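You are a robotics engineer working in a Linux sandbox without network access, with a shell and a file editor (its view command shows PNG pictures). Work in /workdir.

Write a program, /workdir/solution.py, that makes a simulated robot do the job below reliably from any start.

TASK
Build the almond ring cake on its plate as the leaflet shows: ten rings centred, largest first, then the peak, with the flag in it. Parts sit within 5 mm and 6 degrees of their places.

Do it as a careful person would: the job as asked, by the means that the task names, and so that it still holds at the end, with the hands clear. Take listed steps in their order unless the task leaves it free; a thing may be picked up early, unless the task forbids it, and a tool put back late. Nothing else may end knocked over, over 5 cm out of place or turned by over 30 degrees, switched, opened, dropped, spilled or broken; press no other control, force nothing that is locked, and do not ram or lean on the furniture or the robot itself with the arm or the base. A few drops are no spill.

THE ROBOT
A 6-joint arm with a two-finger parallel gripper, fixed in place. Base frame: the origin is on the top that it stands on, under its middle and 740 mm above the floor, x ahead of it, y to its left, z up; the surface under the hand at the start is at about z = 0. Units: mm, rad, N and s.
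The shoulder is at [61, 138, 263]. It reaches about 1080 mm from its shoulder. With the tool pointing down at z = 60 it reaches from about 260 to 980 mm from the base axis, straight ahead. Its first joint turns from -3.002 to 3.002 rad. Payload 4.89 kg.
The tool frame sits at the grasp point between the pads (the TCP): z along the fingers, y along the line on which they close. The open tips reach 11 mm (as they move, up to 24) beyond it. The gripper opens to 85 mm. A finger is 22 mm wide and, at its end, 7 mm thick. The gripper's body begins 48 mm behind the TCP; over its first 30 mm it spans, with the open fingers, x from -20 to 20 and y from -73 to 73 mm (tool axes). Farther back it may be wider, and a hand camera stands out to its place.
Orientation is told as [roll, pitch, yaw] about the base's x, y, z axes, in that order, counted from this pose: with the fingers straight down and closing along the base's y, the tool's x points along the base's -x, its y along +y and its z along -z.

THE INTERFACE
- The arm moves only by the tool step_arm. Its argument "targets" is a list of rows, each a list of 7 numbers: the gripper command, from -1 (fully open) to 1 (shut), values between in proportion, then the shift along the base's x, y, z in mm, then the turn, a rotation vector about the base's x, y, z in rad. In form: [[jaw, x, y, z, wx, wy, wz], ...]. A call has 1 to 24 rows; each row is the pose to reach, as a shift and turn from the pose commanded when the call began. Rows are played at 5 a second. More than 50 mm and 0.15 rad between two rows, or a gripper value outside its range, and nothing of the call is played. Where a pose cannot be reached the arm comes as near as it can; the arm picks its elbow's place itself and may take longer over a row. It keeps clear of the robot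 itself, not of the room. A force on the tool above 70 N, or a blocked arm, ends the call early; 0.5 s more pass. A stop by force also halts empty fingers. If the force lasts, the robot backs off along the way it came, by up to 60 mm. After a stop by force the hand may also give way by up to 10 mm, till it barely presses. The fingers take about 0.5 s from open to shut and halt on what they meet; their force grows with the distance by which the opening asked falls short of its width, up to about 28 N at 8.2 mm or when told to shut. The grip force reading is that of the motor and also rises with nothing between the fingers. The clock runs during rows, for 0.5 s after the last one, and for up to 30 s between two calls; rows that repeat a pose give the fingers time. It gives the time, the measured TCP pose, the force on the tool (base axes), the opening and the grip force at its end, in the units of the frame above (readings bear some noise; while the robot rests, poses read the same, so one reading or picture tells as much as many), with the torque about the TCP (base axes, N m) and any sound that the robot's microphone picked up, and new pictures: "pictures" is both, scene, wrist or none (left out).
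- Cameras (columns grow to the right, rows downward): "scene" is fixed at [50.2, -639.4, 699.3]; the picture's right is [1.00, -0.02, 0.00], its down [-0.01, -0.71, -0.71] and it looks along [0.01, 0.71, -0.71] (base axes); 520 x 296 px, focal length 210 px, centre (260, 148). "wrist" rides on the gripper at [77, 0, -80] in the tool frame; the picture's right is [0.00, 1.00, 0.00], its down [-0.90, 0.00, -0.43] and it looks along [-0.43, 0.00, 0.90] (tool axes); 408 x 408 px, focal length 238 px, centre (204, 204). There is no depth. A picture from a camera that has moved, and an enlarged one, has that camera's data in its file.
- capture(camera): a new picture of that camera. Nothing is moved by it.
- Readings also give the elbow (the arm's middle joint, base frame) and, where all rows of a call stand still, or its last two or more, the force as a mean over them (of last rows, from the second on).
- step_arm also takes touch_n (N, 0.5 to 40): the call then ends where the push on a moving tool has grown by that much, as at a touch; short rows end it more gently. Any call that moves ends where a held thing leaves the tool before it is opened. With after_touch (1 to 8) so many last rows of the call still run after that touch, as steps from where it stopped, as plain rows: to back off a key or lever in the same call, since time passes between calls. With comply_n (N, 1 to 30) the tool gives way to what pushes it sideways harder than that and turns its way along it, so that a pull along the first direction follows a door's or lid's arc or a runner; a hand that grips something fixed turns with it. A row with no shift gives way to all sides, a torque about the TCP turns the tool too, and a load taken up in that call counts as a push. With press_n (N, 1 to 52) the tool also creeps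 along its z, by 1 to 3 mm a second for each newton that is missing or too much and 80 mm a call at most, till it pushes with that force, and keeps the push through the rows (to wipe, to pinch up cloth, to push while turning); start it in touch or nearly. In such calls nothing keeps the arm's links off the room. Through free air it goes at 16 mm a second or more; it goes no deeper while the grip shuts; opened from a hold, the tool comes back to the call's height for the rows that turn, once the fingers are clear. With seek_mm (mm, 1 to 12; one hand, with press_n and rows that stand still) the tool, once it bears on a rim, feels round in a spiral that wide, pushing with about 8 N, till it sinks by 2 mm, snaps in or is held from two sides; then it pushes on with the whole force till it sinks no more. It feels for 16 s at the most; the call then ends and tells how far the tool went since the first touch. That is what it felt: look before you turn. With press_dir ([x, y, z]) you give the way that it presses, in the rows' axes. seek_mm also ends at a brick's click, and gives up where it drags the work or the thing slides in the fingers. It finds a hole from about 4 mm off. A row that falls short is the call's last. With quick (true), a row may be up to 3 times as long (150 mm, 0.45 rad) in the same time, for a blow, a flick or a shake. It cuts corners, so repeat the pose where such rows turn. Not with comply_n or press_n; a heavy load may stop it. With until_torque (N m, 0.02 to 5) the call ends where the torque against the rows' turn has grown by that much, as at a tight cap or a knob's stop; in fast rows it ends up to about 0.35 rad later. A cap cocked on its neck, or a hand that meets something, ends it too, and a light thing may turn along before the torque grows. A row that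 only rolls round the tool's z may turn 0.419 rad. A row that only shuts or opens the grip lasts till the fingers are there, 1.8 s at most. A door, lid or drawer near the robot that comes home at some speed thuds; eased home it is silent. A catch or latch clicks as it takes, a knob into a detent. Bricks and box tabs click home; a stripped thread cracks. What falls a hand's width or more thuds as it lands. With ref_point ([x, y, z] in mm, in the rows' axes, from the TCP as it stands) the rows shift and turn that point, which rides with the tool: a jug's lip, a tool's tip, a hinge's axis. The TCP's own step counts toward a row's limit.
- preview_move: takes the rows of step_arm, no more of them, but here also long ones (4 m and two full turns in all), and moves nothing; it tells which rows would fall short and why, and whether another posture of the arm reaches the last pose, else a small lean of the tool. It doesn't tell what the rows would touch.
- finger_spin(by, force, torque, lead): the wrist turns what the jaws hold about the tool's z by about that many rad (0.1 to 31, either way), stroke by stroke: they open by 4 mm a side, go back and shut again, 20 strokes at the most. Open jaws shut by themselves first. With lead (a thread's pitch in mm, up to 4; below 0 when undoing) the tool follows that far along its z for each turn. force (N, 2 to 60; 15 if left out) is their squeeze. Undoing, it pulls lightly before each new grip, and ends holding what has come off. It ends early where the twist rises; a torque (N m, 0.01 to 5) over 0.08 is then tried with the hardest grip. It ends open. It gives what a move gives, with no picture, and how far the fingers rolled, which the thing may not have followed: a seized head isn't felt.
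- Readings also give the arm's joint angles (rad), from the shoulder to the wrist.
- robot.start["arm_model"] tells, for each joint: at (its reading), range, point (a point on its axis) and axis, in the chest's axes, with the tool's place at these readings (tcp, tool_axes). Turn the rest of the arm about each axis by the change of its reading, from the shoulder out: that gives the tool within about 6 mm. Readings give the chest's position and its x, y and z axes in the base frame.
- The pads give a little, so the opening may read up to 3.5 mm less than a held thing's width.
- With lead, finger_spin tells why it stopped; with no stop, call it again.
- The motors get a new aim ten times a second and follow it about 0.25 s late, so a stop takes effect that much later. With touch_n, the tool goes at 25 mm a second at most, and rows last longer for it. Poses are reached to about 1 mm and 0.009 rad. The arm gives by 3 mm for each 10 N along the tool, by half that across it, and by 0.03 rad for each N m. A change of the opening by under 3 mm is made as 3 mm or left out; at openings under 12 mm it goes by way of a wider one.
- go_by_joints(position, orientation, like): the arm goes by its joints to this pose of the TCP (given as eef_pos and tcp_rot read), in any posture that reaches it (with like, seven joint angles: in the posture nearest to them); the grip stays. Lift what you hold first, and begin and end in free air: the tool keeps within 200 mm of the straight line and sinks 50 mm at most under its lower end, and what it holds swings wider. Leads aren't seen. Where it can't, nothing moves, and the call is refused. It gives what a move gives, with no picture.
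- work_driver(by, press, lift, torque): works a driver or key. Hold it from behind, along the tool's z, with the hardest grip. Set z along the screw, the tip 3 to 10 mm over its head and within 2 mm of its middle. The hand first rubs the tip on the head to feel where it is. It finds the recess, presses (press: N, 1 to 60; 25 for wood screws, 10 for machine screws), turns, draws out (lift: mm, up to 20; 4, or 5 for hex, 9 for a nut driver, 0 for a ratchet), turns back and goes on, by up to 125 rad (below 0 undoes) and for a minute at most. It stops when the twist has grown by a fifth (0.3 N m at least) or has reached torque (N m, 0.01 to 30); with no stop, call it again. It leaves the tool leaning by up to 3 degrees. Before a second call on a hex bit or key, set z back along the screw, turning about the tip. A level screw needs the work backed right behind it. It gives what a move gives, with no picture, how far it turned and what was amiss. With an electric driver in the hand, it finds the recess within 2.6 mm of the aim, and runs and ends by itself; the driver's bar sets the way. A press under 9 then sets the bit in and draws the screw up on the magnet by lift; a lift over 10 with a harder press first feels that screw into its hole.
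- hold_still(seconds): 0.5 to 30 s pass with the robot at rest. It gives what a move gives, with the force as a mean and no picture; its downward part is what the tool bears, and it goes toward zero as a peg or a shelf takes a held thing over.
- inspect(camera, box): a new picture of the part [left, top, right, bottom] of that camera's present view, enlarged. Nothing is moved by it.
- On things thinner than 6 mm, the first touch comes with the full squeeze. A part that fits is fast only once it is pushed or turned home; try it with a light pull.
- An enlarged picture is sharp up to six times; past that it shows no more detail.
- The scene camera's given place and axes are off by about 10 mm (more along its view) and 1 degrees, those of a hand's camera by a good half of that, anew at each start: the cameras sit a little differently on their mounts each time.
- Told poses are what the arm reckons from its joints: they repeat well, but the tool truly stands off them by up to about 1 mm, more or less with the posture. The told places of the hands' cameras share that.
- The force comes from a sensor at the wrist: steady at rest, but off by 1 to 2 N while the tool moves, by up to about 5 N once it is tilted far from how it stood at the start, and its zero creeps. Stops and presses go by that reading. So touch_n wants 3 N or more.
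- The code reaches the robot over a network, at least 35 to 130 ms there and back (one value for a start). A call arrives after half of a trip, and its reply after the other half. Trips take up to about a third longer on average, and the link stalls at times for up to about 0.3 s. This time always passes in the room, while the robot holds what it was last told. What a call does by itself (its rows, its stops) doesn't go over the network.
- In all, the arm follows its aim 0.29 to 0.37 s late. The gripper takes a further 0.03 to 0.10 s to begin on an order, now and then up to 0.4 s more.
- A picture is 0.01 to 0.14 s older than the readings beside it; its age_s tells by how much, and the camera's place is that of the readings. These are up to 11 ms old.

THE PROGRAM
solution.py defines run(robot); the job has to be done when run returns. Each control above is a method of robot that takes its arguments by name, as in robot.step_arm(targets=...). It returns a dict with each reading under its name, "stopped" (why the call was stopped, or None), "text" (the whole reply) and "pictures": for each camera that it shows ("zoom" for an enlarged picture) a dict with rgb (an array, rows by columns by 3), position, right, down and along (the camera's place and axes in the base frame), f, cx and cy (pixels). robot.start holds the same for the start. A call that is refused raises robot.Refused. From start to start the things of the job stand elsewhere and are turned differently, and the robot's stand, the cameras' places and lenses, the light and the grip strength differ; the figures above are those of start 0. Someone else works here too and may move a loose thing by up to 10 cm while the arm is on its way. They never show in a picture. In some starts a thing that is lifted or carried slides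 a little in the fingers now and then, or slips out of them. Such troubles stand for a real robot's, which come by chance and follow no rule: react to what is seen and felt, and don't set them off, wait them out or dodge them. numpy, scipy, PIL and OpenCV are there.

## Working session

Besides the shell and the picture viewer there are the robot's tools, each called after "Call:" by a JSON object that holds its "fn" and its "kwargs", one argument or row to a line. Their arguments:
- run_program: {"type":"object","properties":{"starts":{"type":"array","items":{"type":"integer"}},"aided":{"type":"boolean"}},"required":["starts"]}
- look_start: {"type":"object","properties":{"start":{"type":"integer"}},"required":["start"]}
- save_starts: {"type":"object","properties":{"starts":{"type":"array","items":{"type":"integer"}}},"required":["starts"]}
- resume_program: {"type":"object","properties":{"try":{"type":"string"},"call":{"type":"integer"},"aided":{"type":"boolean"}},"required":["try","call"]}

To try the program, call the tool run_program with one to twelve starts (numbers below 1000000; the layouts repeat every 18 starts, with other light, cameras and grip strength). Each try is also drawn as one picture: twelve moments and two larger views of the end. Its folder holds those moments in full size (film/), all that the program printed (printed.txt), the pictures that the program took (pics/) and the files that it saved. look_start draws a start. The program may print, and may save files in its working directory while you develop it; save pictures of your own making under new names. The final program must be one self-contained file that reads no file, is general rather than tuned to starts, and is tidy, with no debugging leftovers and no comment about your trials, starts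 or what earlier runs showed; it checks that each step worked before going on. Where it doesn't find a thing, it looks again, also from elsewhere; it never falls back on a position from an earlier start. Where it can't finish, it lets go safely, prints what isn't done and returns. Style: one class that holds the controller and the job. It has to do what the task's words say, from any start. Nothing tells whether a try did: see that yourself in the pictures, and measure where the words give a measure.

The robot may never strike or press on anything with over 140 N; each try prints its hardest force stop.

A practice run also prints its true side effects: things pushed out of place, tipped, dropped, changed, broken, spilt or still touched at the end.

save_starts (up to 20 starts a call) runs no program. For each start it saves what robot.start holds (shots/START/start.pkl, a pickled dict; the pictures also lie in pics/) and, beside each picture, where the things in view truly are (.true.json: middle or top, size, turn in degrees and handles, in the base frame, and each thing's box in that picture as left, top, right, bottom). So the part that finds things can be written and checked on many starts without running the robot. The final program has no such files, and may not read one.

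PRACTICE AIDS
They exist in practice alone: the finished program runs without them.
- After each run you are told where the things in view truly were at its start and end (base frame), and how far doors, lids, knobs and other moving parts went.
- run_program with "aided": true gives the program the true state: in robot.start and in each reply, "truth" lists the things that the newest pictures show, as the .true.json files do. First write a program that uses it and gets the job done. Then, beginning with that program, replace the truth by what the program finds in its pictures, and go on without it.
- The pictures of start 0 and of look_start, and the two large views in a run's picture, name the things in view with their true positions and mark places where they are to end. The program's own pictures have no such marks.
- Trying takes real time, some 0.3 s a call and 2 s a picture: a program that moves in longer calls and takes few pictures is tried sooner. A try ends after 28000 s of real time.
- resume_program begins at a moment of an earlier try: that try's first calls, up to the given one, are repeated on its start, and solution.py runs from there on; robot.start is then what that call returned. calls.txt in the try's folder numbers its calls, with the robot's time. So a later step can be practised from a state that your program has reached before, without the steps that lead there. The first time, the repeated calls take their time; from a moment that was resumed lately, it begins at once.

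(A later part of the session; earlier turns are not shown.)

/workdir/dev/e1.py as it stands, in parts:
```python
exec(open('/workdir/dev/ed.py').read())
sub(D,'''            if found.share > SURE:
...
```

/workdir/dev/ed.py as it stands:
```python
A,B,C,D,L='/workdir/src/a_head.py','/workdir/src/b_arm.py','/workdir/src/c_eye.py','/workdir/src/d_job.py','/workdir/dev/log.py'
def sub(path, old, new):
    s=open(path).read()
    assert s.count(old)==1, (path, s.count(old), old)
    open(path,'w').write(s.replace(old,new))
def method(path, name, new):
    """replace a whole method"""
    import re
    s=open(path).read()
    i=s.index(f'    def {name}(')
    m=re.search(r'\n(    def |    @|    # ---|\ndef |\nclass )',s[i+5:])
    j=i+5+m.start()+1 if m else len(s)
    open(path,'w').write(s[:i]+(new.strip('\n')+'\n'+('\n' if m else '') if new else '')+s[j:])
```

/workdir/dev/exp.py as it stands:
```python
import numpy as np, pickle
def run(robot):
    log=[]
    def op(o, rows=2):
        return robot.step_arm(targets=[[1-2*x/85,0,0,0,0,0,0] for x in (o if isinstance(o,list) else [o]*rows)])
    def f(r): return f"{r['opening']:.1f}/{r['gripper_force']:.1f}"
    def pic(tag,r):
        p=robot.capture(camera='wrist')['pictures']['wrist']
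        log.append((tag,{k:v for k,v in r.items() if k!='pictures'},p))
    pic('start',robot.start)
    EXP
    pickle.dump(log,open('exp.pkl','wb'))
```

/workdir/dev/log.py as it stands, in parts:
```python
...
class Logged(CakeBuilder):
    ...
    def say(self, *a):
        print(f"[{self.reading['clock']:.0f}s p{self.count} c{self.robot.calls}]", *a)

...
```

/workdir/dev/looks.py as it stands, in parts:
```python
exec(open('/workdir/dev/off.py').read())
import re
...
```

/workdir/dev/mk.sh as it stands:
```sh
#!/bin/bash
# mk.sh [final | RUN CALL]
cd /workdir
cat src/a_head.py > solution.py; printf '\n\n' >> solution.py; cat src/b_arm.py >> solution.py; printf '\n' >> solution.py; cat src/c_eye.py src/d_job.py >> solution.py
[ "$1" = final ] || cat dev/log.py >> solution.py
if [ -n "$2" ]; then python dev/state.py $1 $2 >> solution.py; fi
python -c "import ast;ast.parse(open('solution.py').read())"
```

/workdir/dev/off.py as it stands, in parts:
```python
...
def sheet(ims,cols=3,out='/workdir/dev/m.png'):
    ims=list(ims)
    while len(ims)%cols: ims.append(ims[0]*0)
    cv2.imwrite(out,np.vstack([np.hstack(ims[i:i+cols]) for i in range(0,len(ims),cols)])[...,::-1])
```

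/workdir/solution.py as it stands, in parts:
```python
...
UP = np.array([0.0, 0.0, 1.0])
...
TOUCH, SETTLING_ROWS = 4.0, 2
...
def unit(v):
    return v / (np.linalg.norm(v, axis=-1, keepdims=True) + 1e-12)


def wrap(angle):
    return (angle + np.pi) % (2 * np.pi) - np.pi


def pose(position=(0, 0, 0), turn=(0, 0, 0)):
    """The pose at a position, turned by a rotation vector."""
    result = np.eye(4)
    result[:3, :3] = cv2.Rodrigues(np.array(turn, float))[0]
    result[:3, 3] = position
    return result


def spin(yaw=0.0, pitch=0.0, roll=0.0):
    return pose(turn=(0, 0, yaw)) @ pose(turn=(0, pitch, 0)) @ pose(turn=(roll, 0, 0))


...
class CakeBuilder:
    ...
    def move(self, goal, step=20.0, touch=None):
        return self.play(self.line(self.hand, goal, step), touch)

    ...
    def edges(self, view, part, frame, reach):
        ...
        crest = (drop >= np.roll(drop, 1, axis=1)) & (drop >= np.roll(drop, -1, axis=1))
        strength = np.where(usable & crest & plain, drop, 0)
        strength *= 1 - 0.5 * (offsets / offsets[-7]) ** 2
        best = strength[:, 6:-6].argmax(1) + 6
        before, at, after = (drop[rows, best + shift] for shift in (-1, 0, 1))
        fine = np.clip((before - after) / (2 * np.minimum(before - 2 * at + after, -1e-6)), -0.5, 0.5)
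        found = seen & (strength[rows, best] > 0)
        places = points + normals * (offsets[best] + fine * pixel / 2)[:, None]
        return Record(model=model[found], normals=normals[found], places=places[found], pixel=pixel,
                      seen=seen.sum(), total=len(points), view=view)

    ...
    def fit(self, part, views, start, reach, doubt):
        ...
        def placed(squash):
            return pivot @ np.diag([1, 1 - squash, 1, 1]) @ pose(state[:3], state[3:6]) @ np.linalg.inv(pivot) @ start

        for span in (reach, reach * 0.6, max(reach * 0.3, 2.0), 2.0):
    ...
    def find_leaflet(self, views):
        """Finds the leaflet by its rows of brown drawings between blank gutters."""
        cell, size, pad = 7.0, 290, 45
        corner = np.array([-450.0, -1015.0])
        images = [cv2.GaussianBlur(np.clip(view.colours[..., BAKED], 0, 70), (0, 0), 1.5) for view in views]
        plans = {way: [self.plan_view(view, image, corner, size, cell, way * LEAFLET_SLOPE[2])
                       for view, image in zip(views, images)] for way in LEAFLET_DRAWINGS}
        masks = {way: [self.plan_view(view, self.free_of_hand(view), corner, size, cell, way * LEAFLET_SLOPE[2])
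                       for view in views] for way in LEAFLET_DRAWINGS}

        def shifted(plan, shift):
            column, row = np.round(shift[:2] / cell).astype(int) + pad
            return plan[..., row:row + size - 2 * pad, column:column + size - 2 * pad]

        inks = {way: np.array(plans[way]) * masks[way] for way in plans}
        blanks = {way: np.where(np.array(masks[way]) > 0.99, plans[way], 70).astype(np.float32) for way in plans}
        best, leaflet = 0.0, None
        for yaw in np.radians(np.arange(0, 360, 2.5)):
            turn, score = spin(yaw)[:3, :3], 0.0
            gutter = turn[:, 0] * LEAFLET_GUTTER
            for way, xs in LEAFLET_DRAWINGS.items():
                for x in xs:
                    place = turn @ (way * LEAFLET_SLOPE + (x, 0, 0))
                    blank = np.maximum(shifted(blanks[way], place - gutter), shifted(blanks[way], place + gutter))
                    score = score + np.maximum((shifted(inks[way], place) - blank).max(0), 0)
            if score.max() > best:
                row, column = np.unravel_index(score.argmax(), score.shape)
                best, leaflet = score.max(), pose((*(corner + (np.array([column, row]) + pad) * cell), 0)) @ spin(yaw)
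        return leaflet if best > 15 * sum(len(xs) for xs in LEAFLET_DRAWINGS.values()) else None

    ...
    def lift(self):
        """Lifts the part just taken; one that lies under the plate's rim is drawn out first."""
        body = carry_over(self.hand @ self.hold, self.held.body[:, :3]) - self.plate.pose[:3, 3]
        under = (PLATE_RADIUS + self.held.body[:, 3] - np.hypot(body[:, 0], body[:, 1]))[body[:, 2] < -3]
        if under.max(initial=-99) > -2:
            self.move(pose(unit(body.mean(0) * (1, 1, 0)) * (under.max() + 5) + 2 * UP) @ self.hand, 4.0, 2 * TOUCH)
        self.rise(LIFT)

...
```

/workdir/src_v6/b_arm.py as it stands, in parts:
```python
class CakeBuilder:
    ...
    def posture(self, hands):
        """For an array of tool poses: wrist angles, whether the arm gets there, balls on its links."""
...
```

```bash
cd /workdir; grep -n "wrap(\|\.total\|edges\.view\|e\.view" dev/log.py dev/off.py | head; cat > /tmp/e.py <<'E'
exec(open('/workdir/dev/ed.py').read())
sub(A,'''def wrap(angle):
    return (angle + np.pi) % (2 * np.pi) - np.pi


''','')
sub(C,'''        return Record(model=model[found], normals=normals[found], places=places[found], pixel=pixel,
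                      seen=seen.sum(), total=len(points), view=view)''','''        return Record(model=model[found], normals=normals[found], places=places[found], pixel=pixel,
                      seen=seen.sum())''')
sub(C,'''            return pivot @ np.diag([1, 1 - squash, 1, 1]) @ pose(state[:3], state[3:6]) @ np.linalg.inv(pivot) @ start
''','''            change = np.diag([1, 1 - squash, 1, 1]) @ pose(state[:3], state[3:6])
            return pivot @ change @ np.linalg.inv(pivot) @ start
''')
sub(C,'''                best, leaflet = score.max(), pose((*(corner + (np.array([column, row]) + pad) * cell), 0)) @ spin(yaw)
''','''                foot = corner + (np.array([column, row]) + pad) * cell
                best, leaflet = score.max(), pose((*foot, 0)) @ spin(yaw)
''')
sub(D,'''            self.move(pose(unit(body.mean(0) * (1, 1, 0)) * (under.max() + 5) + 2 * UP) @ self.hand, 4.0, 2 * TOUCH)
''','''            outward = unit(body.mean(0) * (1, 1, 0))
            self.move(pose(outward * (under.max() + 5) + 2 * UP) @ self.hand, 4.0, 2 * TOUCH)
''')
E
python3 /tmp/e.py; dev/mk.sh final; wc -l solution.py; tail -5 solution.py; cp solution.py dev/final_v1.py
```

```text
1558 solution.py
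            print("Not done: " + ", ".join(part.name for part in self.parts[self.level:]) + ".")


def run(robot):
    CakeBuilder(robot).work()
```

Call:
{"fn": "run_program", "kwargs": {
  "starts": [180,199,218,237,256,275,294,313,332,351],
  "aided": false
}}

```text
start 180: the program ran to its end; ended at 713 s after 336 calls; force stops 0; side effects: none; picture: runs/052_start180/film.png
truly, at the start (base frame, mm): footed cake plate middle [650.0, -73.0, 15.0], turned 145.0 degrees; almond ring middle [408.0, -377.0, 16.0], turned -41.0 degrees; almond ring middle [942.0, 152.0, 16.0], turned 44.0 degrees; almond ring middle [240.0, -252.0, 16.0], turned 47.0 degrees; almond ring middle [555.0, -284.0, 16.0], turned -117.0 degrees; almond ring middle [822.0, 17.0, 16.0], turned 44.0 degrees; almond ring middle [811.0, 315.0, 16.0], turned 44.0 degrees; almond ring middle [774.0, 172.0, 16.0], turned 44.0 degrees; almond ring middle [398.0, -192.0, 16.0], turned -77.0 degrees; almond ring middle [329.0, -86.0, 16.0], turned -51.0 degrees; almond ring middle [725.0, 81.0, 16.0], turned 44.0 degrees; almond peak middle [841.0, 221.0, 21.0], turned -151.0 degrees; cake flag middle [677.0, 128.0, 12.0], turned -127.0 degrees; ring cake leaflet middle [414.0, 235.0, 133.0], turned 37.0 degrees; right cooling board middle [816.0, 164.0, 14.0], turned 44.0 degrees
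truly, at the end (base frame, mm): footed cake plate middle [650.0, -73.0, 15.0], turned 145.0 degrees; almond ring middle [650.0, -73.0, 38.0], turned -2.0 degrees; almond ring middle [650.0, -72.0, 54.0], turned 35.0 degrees; almond ring middle [651.0, -73.0, 70.0], turned 88.0 degrees; almond ring middle [649.0, -73.0, 86.0], turned -88.0 degrees; almond ring middle [650.0, -73.0, 102.0], turned 34.0 degrees; almond ring middle [651.0, -73.0, 118.0], turned 15.0 degrees; almond ring middle [650.0, -72.0, 134.0], turned 24.0 degrees; almond ring middle [650.0, -73.0, 150.0], turned -56.0 degrees; almond ring middle [650.0, -73.0, 166.0], turned -30.0 degrees; almond ring middle [651.0, -74.0, 182.0], turned 35.0 degrees; almond peak middle [650.0, -73.0, 203.0], turned -171.0 degrees; cake flag middle [644.0, -85.0, 229.0], turned -116.0 degrees

start 199: the program ran to its end; ended at 902 s after 440 calls; force stops 0; side effects: none; picture: runs/052_start199/film.png
truly, at the start (base frame, mm): footed cake plate middle [625.0, -34.0, 15.0], turned -135.0 degrees; almond ring middle [367.0, -422.0, 15.0], turned -46.0 degrees; almond ring middle [945.0, 103.0, 16.0], turned 62.0 degrees; almond ring middle [286.0, -230.0, 16.0], turned 45.0 degrees; almond ring middle [593.0, -239.0, 16.0], turned -52.0 degrees; almond ring middle [825.0, 19.0, 16.0], turned 45.0 degrees; almond ring middle [808.0, 316.0, 16.0], turned 45.0 degrees; almond ring middle [774.0, 174.0, 16.0], turned 45.0 degrees; almond ring middle [434.0, -167.0, 16.0], turned 12.0 degrees; almond ring middle [390.0, -53.0, 16.0], turned -100.0 degrees; almond ring middle [715.0, 108.0, 16.0], turned 164.0 degrees; almond peak middle [711.0, 251.0, 21.0], turned 45.0 degrees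; cake flag middle [667.0, 145.0, 12.0], turned 116.0 degrees; ring cake leaflet middle [413.0, 227.0, 133.0], turned 51.0 degrees; left cooling board middle [414.0, -237.0, 4.0], turned 45.0 degrees
truly, at the end (base frame, mm): footed cake plate middle [625.0, -34.0, 15.0], turned -135.0 degrees; almond ring middle [625.0, -33.0, 38.0], turned 5.0 degrees; almond ring middle [625.0, -34.0, 54.0], turned -7.0 degrees; almond ring middle [624.0, -33.0, 70.0], turned 64.0 degrees; almond ring middle [625.0, -32.0, 86.0], turned -20.0 degrees; almond ring middle [626.0, -33.0, 102.0], turned 35.0 degrees; almond ring middle [626.0, -33.0, 118.0], turned 17.0 degrees; almond ring middle [625.0, -33.0, 134.0], turned 113.0 degrees; almond ring middle [625.0, -33.0, 150.0], turned 36.0 degrees; almond ring middle [626.0, -34.0, 166.0], turned -89.0 degrees; almond ring middle [625.0, -33.0, 182.0], turned 155.0 degrees; almond peak middle [626.0, -33.0, 203.0], turned 23.0 degrees; cake flag middle [614.0, -40.0, 229.0], turned -149.0 degrees; ring cake leaflet middle [414.0, 226.0, 133.0], turned 53.0 degrees
Trying again: the 110 mm ring slipped out of the fingers.
Trying again: the 90 mm ring slipped out of the fingers.
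Trying again: the 90 mm ring has slid in the fingers.
Trying again: the 80 mm ring slipped out of the fingers.
Trying again: the 80 mm ring has slid in the fingers.
Trying again: the 70 mm ring has moved.

start 218: the program ran to its end; ended at 852 s after 417 calls; force stops 0; side effects: tower ring1 broken; picture: runs/052_start218/film.png
truly, at the start (base frame, mm): footed cake plate middle [600.0, 50.0, 15.0], turned 126.0 degrees; almond ring middle [403.0, -399.0, 14.0], turned 118.0 degrees; almond ring middle [972.0, 195.0, 16.0], turned 44.0 degrees; almond ring middle [322.0, -194.0, 16.0], turned 45.0 degrees; almond ring middle [583.0, -209.0, 16.0], turned 45.0 degrees; almond ring middle [883.0, 76.0, 16.0], turned -141.0 degrees; almond ring middle [872.0, 333.0, 16.0], turned -125.0 degrees; almond ring middle [816.0, 174.0, 16.0], turned -134.0 degrees; almond ring middle [467.0, -148.0, 16.0], turned 45.0 degrees; almond ring middle [424.0, -65.0, 16.0], turned 30.0 degrees; almond ring middle [754.0, 125.0, 16.0], turned 44.0 degrees; almond peak middle [781.0, 271.0, 21.0], turned -39.0 degrees; cake flag middle [1002.0, 302.0, 7.0], turned 107.0 degrees; ring cake leaflet middle [410.0, 208.0, 133.0], turned 42.0 degrees; right cooling board middle [846.0, 208.0, 14.0], turned 44.0 degrees
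truly, at the end (base frame, mm): footed cake plate middle [600.0, 50.0, 15.0], turned 126.0 degrees; almond ring middle [601.0, 48.0, 38.0], turned 167.0 degrees; almond ring middle [601.0, 48.0, 54.0], turned -47.0 degrees; almond ring middle [602.0, 49.0, 70.0], turned 87.0 degrees; almond ring middle [601.0, 49.0, 86.0], turned 66.0 degrees; almond ring middle [600.0, 50.0, 102.0], turned -152.0 degrees; almond ring middle [601.0, 49.0, 118.0], turned -146.0 degrees; almond ring middle [601.0, 48.0, 134.0], turned -145.0 degrees; almond ring middle [600.0, 49.0, 150.0], turned 65.0 degrees; almond ring middle [600.0, 48.0, 166.0], turned 50.0 degrees; almond ring middle [600.0, 48.0, 182.0], turned 45.0 degrees; almond peak middle [599.0, 49.0, 203.0], turned -58.0 degrees; cake flag middle [611.0, 43.0, 229.0], turned -27.0 degrees; ring cake leaflet middle [412.0, 203.0, 133.0], turned 42.0 degrees
Trying again: the 140 mm ring slipped out of the fingers.
Trying again: the 140 mm ring has moved.
Trying again: the 120 mm ring has slid in the fingers.
Trying again: the 100 mm ring has slid in the fingers.
Trying again: something is in the way of the fingers at the flag.

start 237: the program ran to its end; ended at 776 s after 372 calls; force stops 0; side effects: none; picture: runs/052_start237/film.png
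truly, at the start (base frame, mm): footed cake plate middle [557.0, 7.0, 15.0], turned 39.0 degrees; almond ring middle [368.0, -384.0, 16.0], turned 92.0 degrees; almond ring middle [935.0, 194.0, 16.0], turned -161.0 degrees; almond ring middle [185.0, -277.0, 14.0], turned -61.0 degrees; almond ring middle [541.0, -278.0, 16.0], turned -80.0 degrees; almond ring middle [834.0, 33.0, 16.0], turned -107.0 degrees; almond ring middle [827.0, 307.0, 16.0], turned 40.0 degrees; almond ring middle [780.0, 168.0, 16.0], turned 40.0 degrees; almond ring middle [408.0, -188.0, 16.0], turned 45.0 degrees; almond ring middle [362.0, -70.0, 16.0], turned 59.0 degrees; almond ring middle [720.0, 102.0, 16.0], turned 50.0 degrees; almond peak middle [696.0, 202.0, 21.0], turned -54.0 degrees; cake flag middle [699.0, 121.0, 22.0], turned -14.0 degrees; ring cake leaflet middle [385.0, 199.0, 133.0], turned 50.0 degrees; right cooling board middle [822.0, 157.0, 14.0], turned 40.0 degrees
truly, at the end (base frame, mm): footed cake plate middle [557.0, 7.0, 15.0], turned 39.0 degrees; almond ring middle [557.0, 6.0, 38.0], turned 122.0 degrees; almond ring middle [557.0, 6.0, 54.0], turned 119.0 degrees; almond ring middle [557.0, 6.0, 70.0], turned 20.0 degrees; almond ring middle [557.0, 6.0, 86.0], turned -60.0 degrees; almond ring middle [558.0, 6.0, 102.0], turned -107.0 degrees; almond ring middle [558.0, 5.0, 118.0], turned 20.0 degrees; almond ring middle [557.0, 6.0, 134.0], turned 30.0 degrees; almond ring middle [557.0, 6.0, 150.0], turned 75.0 degrees; almond ring middle [556.0, 5.0, 166.0], turned 89.0 degrees; almond ring middle [558.0, 6.0, 182.0], turned 40.0 degrees; almond peak middle [558.0, 6.0, 203.0], turned -64.0 degrees; cake flag middle [554.0, -8.0,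 229.0], turned -106.0 degrees; ring cake leaflet middle [385.0, 200.0, 133.0], turned 50.0 degrees

start 256: the program ran to its end; ended at 806 s after 371 calls; force stops 0; side effects: none; picture: runs/052_start256/film.png
truly, at the start (base frame, mm): footed cake plate middle [563.0, 4.0, 15.0], turned 45.0 degrees; almond ring middle [424.0, -357.0, 16.0], turned 45.0 degrees; almond ring middle [967.0, 173.0, 16.0], turned -115.0 degrees; almond ring middle [205.0, -268.0, 14.0], turned 175.0 degrees; almond ring middle [595.0, -252.0, 16.0], turned -97.0 degrees; almond ring middle [833.0, 35.0, 16.0], turned -71.0 degrees; almond ring middle [785.0, 332.0, 16.0], turned 33.0 degrees; almond ring middle [774.0, 173.0, 16.0], turned 45.0 degrees; almond ring middle [467.0, -139.0, 16.0], turned -50.0 degrees; almond ring middle [342.0, -124.0, 16.0], turned -84.0 degrees; almond ring middle [727.0, 81.0, 16.0], turned 45.0 degrees; almond peak middle [721.0, 245.0, 21.0], turned 141.0 degrees; cake flag middle [693.0, 140.0, 12.0], turned 127.0 degrees; ring cake leaflet middle [361.0, 177.0, 133.0], turned 50.0 degrees; right cooling board middle [817.0, 166.0, 14.0], turned 45.0 degrees
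truly, at the end (base frame, mm): footed cake plate middle [563.0, 4.0, 15.0], turned 45.0 degrees; almond ring middle [564.0, 4.0, 38.0], turned 76.0 degrees; almond ring middle [564.0, 5.0, 54.0], turned 166.0 degrees; almond ring middle [562.0, 5.0, 70.0], turned -156.0 degrees; almond ring middle [565.0, 4.0, 86.0], turned -78.0 degrees; almond ring middle [564.0, 5.0, 102.0], turned -81.0 degrees; almond ring middle [564.0, 4.0, 118.0], turned 14.0 degrees; almond ring middle [563.0, 5.0, 134.0], turned 35.0 degrees; almond ring middle [564.0, 4.0, 150.0], turned -19.0 degrees; almond ring middle [564.0, 4.0, 166.0], turned -53.0 degrees; almond ring middle [564.0, 5.0, 182.0], turned 45.0 degrees; almond peak middle [563.0, 4.0, 203.0], turned 122.0 degrees; cake flag middle [553.0, -6.0, 229.0], turned -136.0 degrees; ring cake leaflet middle [363.0, 176.0, 133.0], turned 50.0 degrees
Trying again: the 140 mm ring has moved.

start 275: the program ran to its end; ended at 754 s after 354 calls; force stops 0; side effects: none; picture: runs/052_start275/film.png
truly, at the start (base frame, mm): footed cake plate middle [557.0, 18.0, 15.0], turned 40.0 degrees; almond ring middle [370.0, -410.0, 16.0], turned 25.0 degrees; almond ring middle [976.0, 129.0, 16.0], turned 166.0 degrees; almond ring middle [212.0, -265.0, 15.0], turned 163.0 degrees; almond ring middle [577.0, -248.0, 16.0], turned -149.0 degrees; almond ring middle [825.0, 19.0, 16.0], turned 45.0 degrees; almond ring middle [855.0, 276.0, 16.0], turned -146.0 degrees; almond ring middle [774.0, 173.0, 16.0], turned 45.0 degrees; almond ring middle [468.0, -147.0, 16.0], turned -108.0 degrees; almond ring middle [345.0, -123.0, 16.0], turned -150.0 degrees; almond ring middle [727.0, 81.0,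 16.0], turned 45.0 degrees; almond peak middle [728.0, 240.0, 21.0], turned -91.0 degrees; cake flag middle [690.0, 117.0, 12.0], turned -69.0 degrees; ring cake leaflet middle [387.0, 208.0, 133.0], turned 41.0 degrees; right cooling board middle [817.0, 166.0, 14.0], turned 45.0 degrees
truly, at the end (base frame, mm): footed cake plate middle [557.0, 18.0, 15.0], turned 40.0 degrees; almond ring middle [557.0, 19.0, 38.0], turned 76.0 degrees; almond ring middle [558.0, 17.0, 54.0], turned 165.0 degrees; almond ring middle [557.0, 19.0, 70.0], turned -168.0 degrees; almond ring middle [557.0, 19.0, 86.0], turned -128.0 degrees; almond ring middle [558.0, 18.0, 102.0], turned 44.0 degrees; almond ring middle [557.0, 19.0, 118.0], turned -152.0 degrees; almond ring middle [557.0, 19.0, 134.0], turned 35.0 degrees; almond ring middle [557.0, 18.0, 150.0], turned -76.0 degrees; almond ring middle [557.0, 19.0, 166.0], turned -120.0 degrees; almond ring middle [558.0, 18.0, 182.0], turned 45.0 degrees; almond peak middle [557.0, 19.0, 203.0], turned -110.0 degrees; cake flag middle [547.0, 9.0, 229.0], turned -136.0 degrees; ring cake leaflet middle [388.0, 208.0, 133.0], turned 40.0 degrees

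start 294: the program ran to its end; ended at 66 s after 30 calls; force stops 0; side effects: none; picture: runs/052_start294/film.png
truly, at the start (base frame, mm): footed cake plate middle [601.0, -85.0, 15.0], turned 46.0 degrees; almond ring middle [366.0, -439.0, 16.0], turned -81.0 degrees; almond ring middle [931.0, 90.0, 16.0], turned 24.0 degrees; almond ring middle [246.0, -261.0, 16.0], turned 41.0 degrees; almond ring middle [532.0, -335.0, 16.0], turned -8.0 degrees; almond ring middle [790.0, -16.0, 16.0], turned 45.0 degrees; almond ring middle [834.0, 211.0, 16.0], turned -147.0 degrees; almond ring middle [739.0, 138.0, 16.0], turned 45.0 degrees; almond ring middle [462.0, -194.0, 16.0], turned -147.0 degrees; almond ring middle [390.0, -115.0, 16.0], turned -102.0 degrees; almond ring middle [692.0, 46.0, 16.0], turned 45.0 degrees; almond peak middle [675.0, 216.0, 21.0], turned 45.0 degrees; cake flag middle [631.0, 115.0, 12.0], turned -91.0 degrees; ring cake leaflet middle [376.0, 169.0, 133.0], turned 46.0 degrees; right cooling board middle [781.0, 131.0, 14.0], turned 45.0 degrees
truly, at the end (base frame, mm): footed cake plate middle [601.0, -85.0, 15.0], turned 46.0 degrees; almond ring middle [366.0, -439.0, 16.0], turned -81.0 degrees; almond ring middle [931.0, 90.0, 16.0], turned 24.0 degrees; almond ring middle [246.0, -261.0, 16.0], turned 41.0 degrees; almond ring middle [532.0, -335.0, 16.0], turned -8.0 degrees; almond ring middle [790.0, -16.0, 16.0], turned 45.0 degrees; almond ring middle [834.0, 211.0, 16.0], turned -147.0 degrees; almond ring middle [739.0, 138.0, 16.0], turned 45.0 degrees; almond ring middle [462.0, -194.0, 16.0], turned -147.0 degrees; almond ring middle [390.0, -115.0, 16.0], turned -102.0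 degrees; almond ring middle [692.0, 46.0, 16.0], turned 45.0 degrees; almond peak middle [675.0, 216.0, 21.0], turned 45.0 degrees; cake flag middle [631.0, 115.0, 12.0], turned -91.0 degrees; ring cake leaflet middle [376.0, 169.0, 133.0], turned 46.0 degrees
Stopped: the plate or the leaflet is not to be seen.
Not done: 140 mm ring, 130 mm ring, 120 mm ring, 110 mm ring, 100 mm ring, 90 mm ring, 80 mm ring, 70 mm ring, 60 mm ring, 50 mm ring, peak, flag.

start 313: the program ran to its end; ended at 800 s after 382 calls; force stops 0; side effects: none; picture: runs/052_start313/film.png
truly, at the start (base frame, mm): footed cake plate middle [558.0, 10.0, 15.0], turned 40.0 degrees; almond ring middle [441.0, -380.0, 16.0], turned -161.0 degrees; almond ring middle [942.0, 111.0, 16.0], turned -144.0 degrees; almond ring middle [224.0, -282.0, 15.0], turned -167.0 degrees; almond ring middle [598.0, -245.0, 16.0], turned 79.0 degrees; almond ring middle [833.0, 19.0, 16.0], turned 48.0 degrees; almond ring middle [803.0, 315.0, 16.0], turned 48.0 degrees; almond ring middle [757.0, 182.0, 16.0], turned -129.0 degrees; almond ring middle [470.0, -176.0, 16.0], turned -134.0 degrees; almond ring middle [351.0, -77.0, 16.0], turned 126.0 degrees; almond ring middle [732.0, 76.0, 16.0], turned 48.0 degrees; almond peak middle [708.0, 246.0, 21.0], turned 48.0 degrees; cake flag middle [682.0, 154.0, 12.0], turned -43.0 degrees; ring cake leaflet middle [360.0, 174.0, 133.0], turned 44.0 degrees
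truly, at the end (base frame, mm): footed cake plate middle [558.0, 10.0, 15.0], turned 40.0 degrees; almond ring middle [559.0, 9.0, 38.0], turned -132.0 degrees; almond ring middle [558.0, 10.0, 54.0], turned 156.0 degrees; almond ring middle [559.0, 10.0, 70.0], turned -137.0 degrees; almond ring middle [559.0, 9.0, 86.0], turned 98.0 degrees; almond ring middle [558.0, 10.0, 102.0], turned 45.0 degrees; almond ring middle [558.0, 10.0, 118.0], turned 30.0 degrees; almond ring middle [558.0, 10.0, 134.0], turned -140.0 degrees; almond ring middle [558.0, 10.0, 150.0], turned -105.0 degrees; almond ring middle [559.0, 10.0, 166.0], turned 158.0 degrees; almond ring middle [558.0, 10.0, 182.0], turned 45.0 degrees; almond peak middle [559.0, 11.0, 203.0], turned 27.0 degrees; cake flag middle [549.0, 1.0, 229.0], turned -136.0 degrees; ring cake leaflet middle [363.0, 173.0, 133.0], turned 45.0 degrees

start 332: the program ran to its end; ended at 329 s after 223 calls; force stops 0; side effects: none; picture: runs/052_start332/film.png
truly, at the start (base frame, mm): footed cake plate middle [566.0, 14.0, 15.0], turned 45.0 degrees; almond ring middle [392.0, -420.0, 16.0], turned 156.0 degrees; almond ring middle [924.0, 151.0, 16.0], turned 50.0 degrees; almond ring middle [205.0, -274.0, 14.0], turned 145.0 degrees; almond ring middle [577.0, -275.0, 16.0], turned -165.0 degrees; almond ring middle [853.0, 7.0, 16.0], turned 152.0 degrees; almond ring middle [805.0, 314.0, 16.0], turned 50.0 degrees; almond ring middle [783.0, 168.0, 16.0], turned 50.0 degrees; almond ring middle [446.0, -176.0, 16.0], turned 158.0 degrees; almond ring middle [419.0, -47.0, 16.0], turned -54.0 degrees; almond ring middle [708.0, 122.0, 16.0], turned 154.0 degrees; almond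 peak middle [713.0, 241.0, 21.0], turned 50.0 degrees; cake flag middle [888.0, 275.0, 12.0], turned -138.0 degrees; ring cake leaflet middle [421.0, 236.0, 133.0], turned 44.0 degrees
truly, at the end (base frame, mm): footed cake plate middle [566.0, 14.0, 15.0], turned 45.0 degrees; almond ring middle [565.0, 15.0, 38.0], turned -174.0 degrees; almond ring middle [565.0, 14.0, 54.0], turned -10.0 degrees; almond ring middle [142.0, -301.0, 8.0], turned 145.0 degrees; almond ring middle [577.0, -275.0, 16.0], turned -165.0 degrees; almond ring middle [853.0, 7.0, 16.0], turned 152.0 degrees; almond ring middle [805.0, 314.0, 16.0], turned 50.0 degrees; almond ring middle [783.0, 168.0, 16.0], turned 50.0 degrees; almond ring middle [446.0, -176.0, 16.0], turned 158.0 degrees; almond ring middle [419.0, -47.0, 16.0], turned -54.0 degrees; almond ring middle [708.0, 122.0, 16.0], turned 154.0 degrees; almond peak middle [713.0, 241.0, 21.0], turned 50.0 degrees; left cooling board middle [407.0, -240.0, 4.0], turned 44.0 degrees
l.
Trying again: the arm fell short of its goal.
Trying again: the arm fell short of its goal.
Trying again: the arm fell short of its goal.
Trying again: the arm fell short of its goal.
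Trying again: the arm fell short of its goal.
Trying again: the arm fell short of its goal.
Trying again: the arm fell short of its goal.
Trying again: the arm fell short of its goal.
Trying again: the arm fell short of its goal.
Trying again: the arm fell short of its goal.
Trying again: the arm fell short of its goal.
Trying again: the arm fell short of its goal.
Trying again: the arm fell short of its goal.
Trying again: the arm fell short of its goal.
Trying again: the arm fell short of its goal.
Trying again: the arm fell short of its goal.
Trying again: the arm fell short of its goal.
Trying again: the arm fell short of its goal.
Trying again: the arm fell short of its goal.
Trying again: the arm fell short of its goal.
Trying again: the arm fell short of its goal.
Trying again: the arm fell short of its goal.
Trying again: the arm fell short of its goal.
Trying again: the arm fell short of its goal.
Trying again: the arm fell short of its goal.
Trying again: the arm fell short of its goal.
Trying again: the arm fell short of its goal.
Trying again: the arm fell short of its goal.
Trying again: the arm fell short of its goal.
Trying again: the arm fell short of its goal.
Trying again: the arm fell short of its goal.
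Trying again: the arm fell short of its goal.
Trying again: the arm fell short of its goal.
Trying again: the arm fell short of its goal.
Trying again: the arm fell short of its goal.
Trying again: the arm fell short of its goal.
Trying again: the arm fell short of its goal.
Trying again: the arm fell short of its goal.
Trying again: the arm fell short of its goal.
Trying again: the arm fell short of its goal.
Trying again: the arm fell short of its goal.
Trying again: the arm fell short of its goal.
Trying again: the arm fell short of its goal.
Trying again: the arm fell short of its goal.
Trying again: the arm fell short of its goal.
Trying again: the arm fell short of its goal.
Trying again: the arm fell short of its goal.
Trying again: the arm fell short of its goal.
Trying again: the arm fell short of its goal.
Stopped: it will not stay in its place.
Stopped: the arm fell short of its goal.
Stopped: the arm fell short of its goal.
Not done: 120 mm ring, 110 mm ring, 100 mm ring, 90 mm ring, 80 mm ring, 70 mm ring, 60 mm ring, 50 mm ring, peak, flag.

start 351: the program ran to its end; ended at 801 s after 385 calls; force stops 0; side effects: none; picture: runs/052_start351/film.png
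truly, at the start (base frame, mm): footed cake plate middle [569.0, 11.0, 15.0], turned 48.0 degrees; almond ring middle [395.0, -438.0, 14.0], turned -122.0 degrees; almond ring middle [974.0, 154.0, 16.0], turned 122.0 degrees; almond ring middle [302.0, -221.0, 16.0], turned 136.0 degrees; almond ring middle [583.0, -263.0, 16.0], turned 22.0 degrees; almond ring middle [848.0, 26.0, 16.0], turned 49.0 degrees; almond ring middle [807.0, 304.0, 16.0], turned -132.0 degrees; almond ring middle [786.0, 176.0, 16.0], turned 49.0 degrees; almond ring middle [472.0, -191.0, 16.0], turned -46.0 degrees; almond ring middle [378.0, -87.0, 16.0], turned 116.0 degrees; almond ring middle [745.0, 81.0, 16.0], turned 49.0 degrees; almond peak middle [869.0, 248.0, 21.0], turned 150.0 degrees; cake flag middle [647.0, 168.0, 12.0], turned -68.0 degrees; ring cake leaflet middle [411.0, 219.0, 133.0], turned 53.0 degrees; left cooling board middle [414.0, -237.0, 4.0], turned 45.0 degrees
truly, at the end (base frame, mm): footed cake plate middle [569.0, 11.0, 15.0], turned 48.0 degrees; almond ring middle [570.0, 10.0, 38.0], turned -73.0 degrees; almond ring middle [571.0, 11.0, 54.0], turned 43.0 degrees; almond ring middle [570.0, 11.0, 70.0], turned -174.0 degrees; almond ring middle [569.0, 11.0, 86.0], turned 42.0 degrees; almond ring middle [569.0, 11.0, 102.0], turned 52.0 degrees; almond ring middle [569.0, 11.0, 118.0], turned -152.0 degrees; almond ring middle [570.0, 11.0, 134.0], turned 39.0 degrees; almond ring middle [570.0, 11.0, 150.0], turned -25.0 degrees; almond ring middle [569.0, 10.0, 166.0], turned 135.0 degrees; almond ring middle [569.0, 11.0, 182.0], turned 39.0 degrees; almond peak middle [570.0, 12.0, 203.0], turned 106.0 degrees; cake flag middle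 [566.0, -1.0, 229.0], turned -108.0 degrees; ring cake leaflet middle [411.0, 218.0, 133.0], turned 52.0 degrees
Trying again: the 120 mm ring has slid in the fingers.
Trying again: the peak has slid in the fingers.
```

```bash
cd /workdir; cmp solution.py dev/final_v1.py && echo same; ls runs/052_start294 runs/052_start294/pics | tr '\n' ' '; echo; head -8 runs/052_start332/printed.txt; sed -n '1,400p' runs/052_start332/calls.txt | awk 'NR>85 && NR<112' | cut -c1-200; echo; awk 'NR>50 && NR<110' runs/052_start218/calls.txt | cut -c1-160 | tr '\n' ';'
```

```text
same
runs/052_start294: calls.txt film film.png pics printed.txt solution.py  runs/052_start294/pics: 000_scene.json 000_scene.png 000_wrist.json 000_wrist.png 004_wrist.json 004_wrist.png 006_wrist.json 006_wrist.png 009_wrist.json 009_wrist.png 013_wrist.json 013_wrist.png 016_wrist.json 016_wrist.png 018_wrist.json 018_wrist.png 021_wrist.json 021_wrist.png 025_wrist.json 025_wrist.png 029_wrist.json 029_wrist.png 032_wrist.json 032_wrist.png 034_wrist.json 034_wrist.png 037_wrist.json 037_wrist.png 
Trying again: the 120 mm ring has moved.
Trying again: the arm fell short of its goal.
Trying again: the arm fell short of its goal.
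Trying again: the arm fell short of its goal.
Trying again: the arm fell short of its goal.
Trying again: the arm fell short of its goal.
Trying again: the arm fell short of its goal.
Trying again: the arm fell short of its goal.
86 183.4 s step_arm
87 187.7 s step_arm
88 187.7 s capture
89 191.6 s step_arm
90 191.7 s capture
91 195.3 s step_arm
92 195.4 s capture
93 200.9 s step_arm
94 203.8 s step_arm
95 203.8 s capture
96 207.5 s step_arm
97 207.6 s capture
98 210.1 s step_arm
99 210.2 s capture
100 212.1 s step_arm
101 216.3 s step_arm
102 216.4 s capture
103 220.1 s step_arm
104 220.1 s capture
105 223.9 s step_arm
106 225.8 s step_arm
107 226.6 s step_arm
108 228.5 s step_arm
109 229.4 s step_arm
110 230.5 s step_arm
111 231.3 s step_arm

51 120.2 s step_arm;52 120.2 s capture;53 123.8 s step_arm;54 123.8 s capture;55 126.8 s step_arm;56 126.8 s capture;57 130.0 s step_arm;58 131.3 s step_arm;59 132.7 s step_arm;60 134.6 s step_arm;61 138.3 s step_arm;62 138.3 s capture;63 141.9 s step_arm;64 141.9 s capture;65 144.9 s step_arm;66 144.9 s capture;67 146.8 s step_arm;68 150.6 s step_arm;69 150.6 s capture;70 154.2 s step_arm;71 154.2 s capture;72 158.0 s step_arm;73 158.1 s capture;74 161.4 s step_arm;75 161.4 s capture;76 164.2 s step_arm;77 164.2 s capture;78 167.3 s step_arm;79 168.8 s step_arm;80 170.8 s step_arm;81 174.9 s step_arm;82 174.9 s capture;83 178.7 s step_arm;84 178.7 s capture;85 181.2 s step_arm;86 183.2 s step_arm;87 187.5 s step_arm;88 187.5 s capture;89 191.3 s step_arm;90 191.3 s capture;91 195.1 s step_arm;92 195.1 s capture;93 200.2 s step_arm;94 200.3 s capture;95 204.2 s step_arm;96 204.3 s capture;97 208.7 s step_arm;98 208.7 s capture;99 211.8 s step_arm;100 214.0 s step_arm;101 215.1 s step_arm;102 216.4 s step_arm;103 217.7 s step_arm;104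 219.9 s step_arm;105 221.8 s step_arm;106 224.9 s step_arm;107 224.9 s capture;108 229.9 s step_arm;109 229.9 s capture;
```

View /workdir/runs/052_start332/film.png

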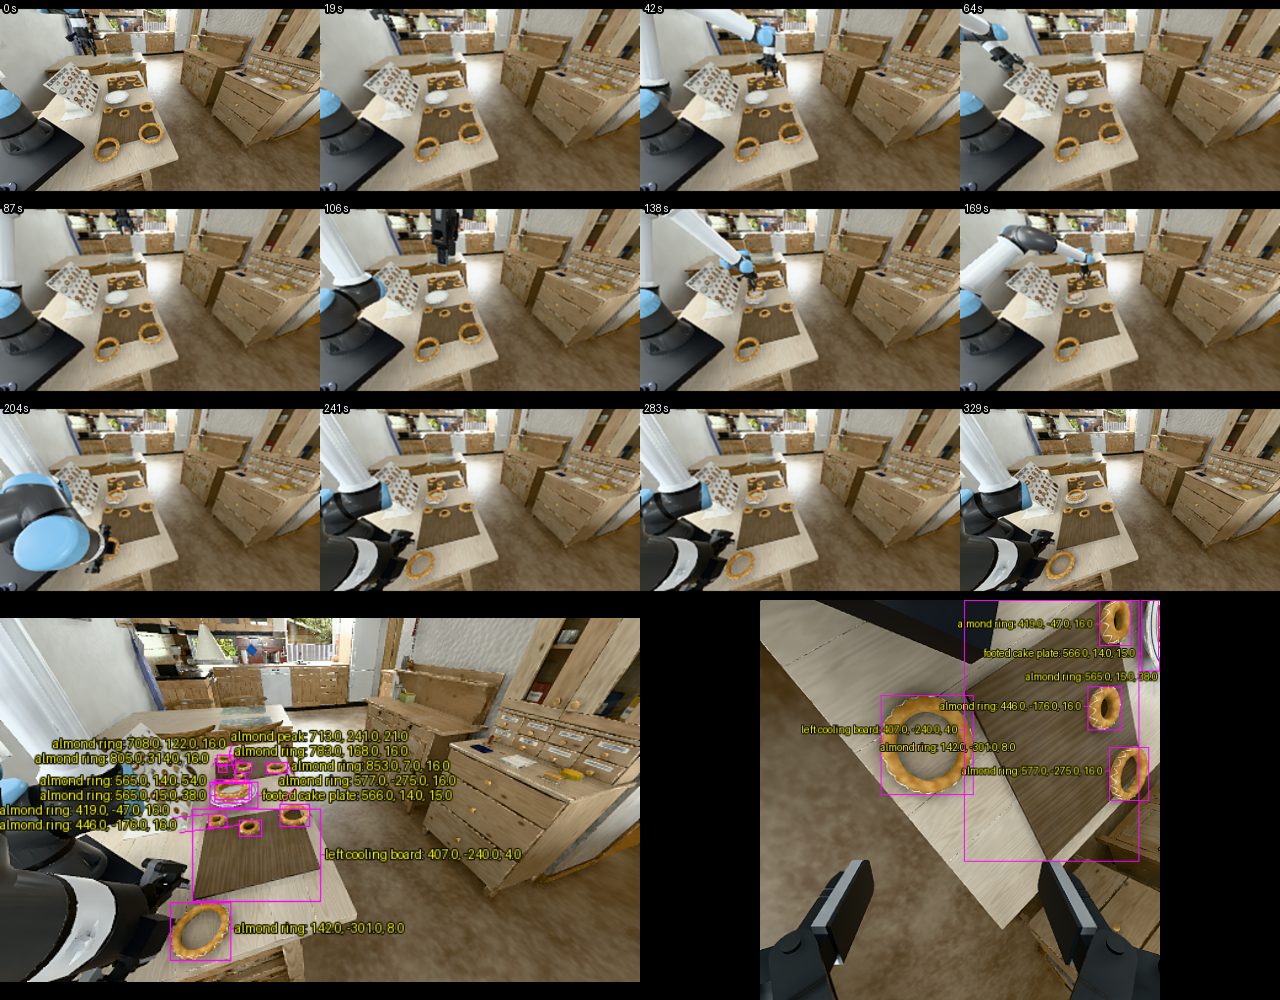

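```bash
cd /workdir; sed -n 1,92p dev/log.py | cut -c1-200; cat dev/mkexp.sh
```

```text
# ---------------------------------------------------------------- development logging
import pickle, signal, time, traceback
np.set_printoptions(precision=1, suppress=True, linewidth=200)


class Logged(CakeBuilder):
    count = 0
    truth = None

    def say(self, *a):
        print(f"[{self.reading['clock']:.0f}s p{self.count} c{self.robot.calls}]", *a)

    def snap(self):
        o = self.robot.capture(camera="wrist")
        self.truth = o.get("truth")
        pic = o["pictures"]["wrist"]
        self.count += 1
        state = dict(pic=pic, reading={k: v for k, v in self.reading.items() if k not in ("pictures",)}, truth=self.truth,
                     gains=self.gains, least=self.least_swing, mount=self.mount, leaflet=self.leaflet, level=self.level, hold=self.hold, opening=self.opening,
                     held=None if self.held is None else self.held.name, snags=self.snags,
                     poses=[p.pose for p in [self.plate] + self.parts])
        pickle.dump(state, open(f"v{self.count:03d}.pkl", "wb"))
        return self.make_view(pic)

    def true_of(self, part):
        for t in self.truth or []:
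            if "size" not in t:
                continue
            if (part.kind == "ring" and t["name"] == "almond ring" and abs(t["size"][0] + 1 - 2 * part.radius) < 3
                    or part.kind != "ring" and t["name"].endswith(part.kind)):
                return t

    def vs(self, part, frame):
        if frame is None:
            return "none"
        mid = {"ring": (0, 0, 8), "peak": (0, 0, 12.5), "flag": (14.35, 0, 6.75), "plate": (0, 0, -15)}[part.kind]
        c = carry_over(frame, mid)
        t = self.true_of(part)
        s = f"{c} t{np.degrees(tilt_of(frame)):.1f}"
        if t:
            s += f" err{c - t['centre']} T{t['tilt']}"
        return s

    def fit(self, part, views, *a):
        self.last_fit = super().fit(part, views, *a)
        self.fits.append(self.last_fit)
        return self.last_fit

    fits = []

    def best(self, part):
        f = max(self.fits, key=lambda f: f.share)
        return f"n{len(self.fits)} share {f.share:.2f}/{f.seen} {self.vs(part, f.pose)}"

    def survey(self):
        t = time.process_time()
        super().survey()
        self.say("survey", f"{time.process_time() - t:.0f}s", "mount", self.mount[:3, 3], cv2.Rodrigues(self.mount[:3, :3])[0].ravel() * 1000,
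                 "plate", self.vs(self.plate, self.plate.pose), "leaflet", None if self.leaflet is None else carry_over(self.leaflet, [0, 100, 0]),
                 "missing", [p.name for p in self.parts if p.pose is None])

    def close_look(self, part, yaw):
        self.fits = []
        self.noted = False
        ok = super().close_look(part, yaw)
        if not self.noted:
            self.note(part)
        if not ok:
            self.say("  close look FAILED", part.name)
        return ok

    def note(self, part):
        self.noted = True
        self.say("look", part.name, self.best(part), "seat-off", part.pose[:3, 3] - self.seat(part) if self.on_plate(part.pose) else "")

    def check_neighbours(self, part, views):
        self.note(part)
        super().check_neighbours(part, views)
        if part is self.flag and self.on_plate(part.pose):
            self.say("  peak", self.vs(self.peak, self.peak.pose), "off", self.peak.pose[:3, 3] - self.seat(self.peak),
                     "bead", local(righted(part.pose), self.peak.pose[:3, 3]) * -1)

    def choose_grip(self, part):
        g = super().choose_grip(part)
        self.say("  grip", part.name, f"cost {g.cost:.1f}", "angles", self.posture(g.hand[None]).angles[0] * 57.3, f"room {self.clearance([g.hand], g.opening, True)[0]:.0f}")
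        return g

    def measure_hold(self):
        self.fits = []
        old = self.hold
#!/bin/bash
python3 - "$1" <<'P'
import sys,textwrap
s=open('/workdir/dev/exp.py').read()
open('/workdir/solution.py','w').write(s.replace('    EXP\n',textwrap.indent(sys.argv[1],'    ')+'\n'))
P
```

```bash
cd /workdir; cat > /tmp/e.py <<'E'
exec(open('/workdir/dev/ed.py').read())
sub(L,'''    def true_of(self, part):''','''    shorts = 0

    def play(self, hands, *a, **k):
        try:
            return super().play(hands, *a, **k)
        except RuntimeError as e:
            if "short" in str(e) or "early" in str(e):
                self.shorts += 1
                if self.shorts < 4:
                    self.say("  SHORT", self.reading["text"][:500].replace("\\n", " | "), "joints", np.round(self.reading["joint angles"], 2).tolist(),
                             "goal", hands[-1][:3, 3], self.posture(hands[-1][None]).angles[0] * 57.3)
                    pickle.dump((hands, self.reading["eef_pos"], self.reading["tcp_rot"]), open(f"short{self.shorts}.pkl", "wb"))
            raise

    def true_of(self, part):''')
E
python3 /tmp/e.py; dev/mk.sh; cat > /tmp/a.py <<'E'
exec(open('/workdir/dev/off.py').read())
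from PIL import Image
fs=sorted(glob.glob('/workdir/runs/052_start294/pics/*_wrist.png'))
sheet([np.array(Image.open(f).convert('RGB')) for f in fs[:8]],4)
print(open(fs[1].replace('.png','.json')).read()[:400])
E
python3 /tmp/a.py
```

```text
{"position": [481.4, 229.3, 560.1], "right": [-0.9461, -0.3239, -0.0009], "down": [-0.313, 0.9136, 0.2597], "along": [-0.0833, 0.246, -0.9657], "f": 237.9, "cx": 204.0, "cy": 204.0, "age_s": 0.075}
```

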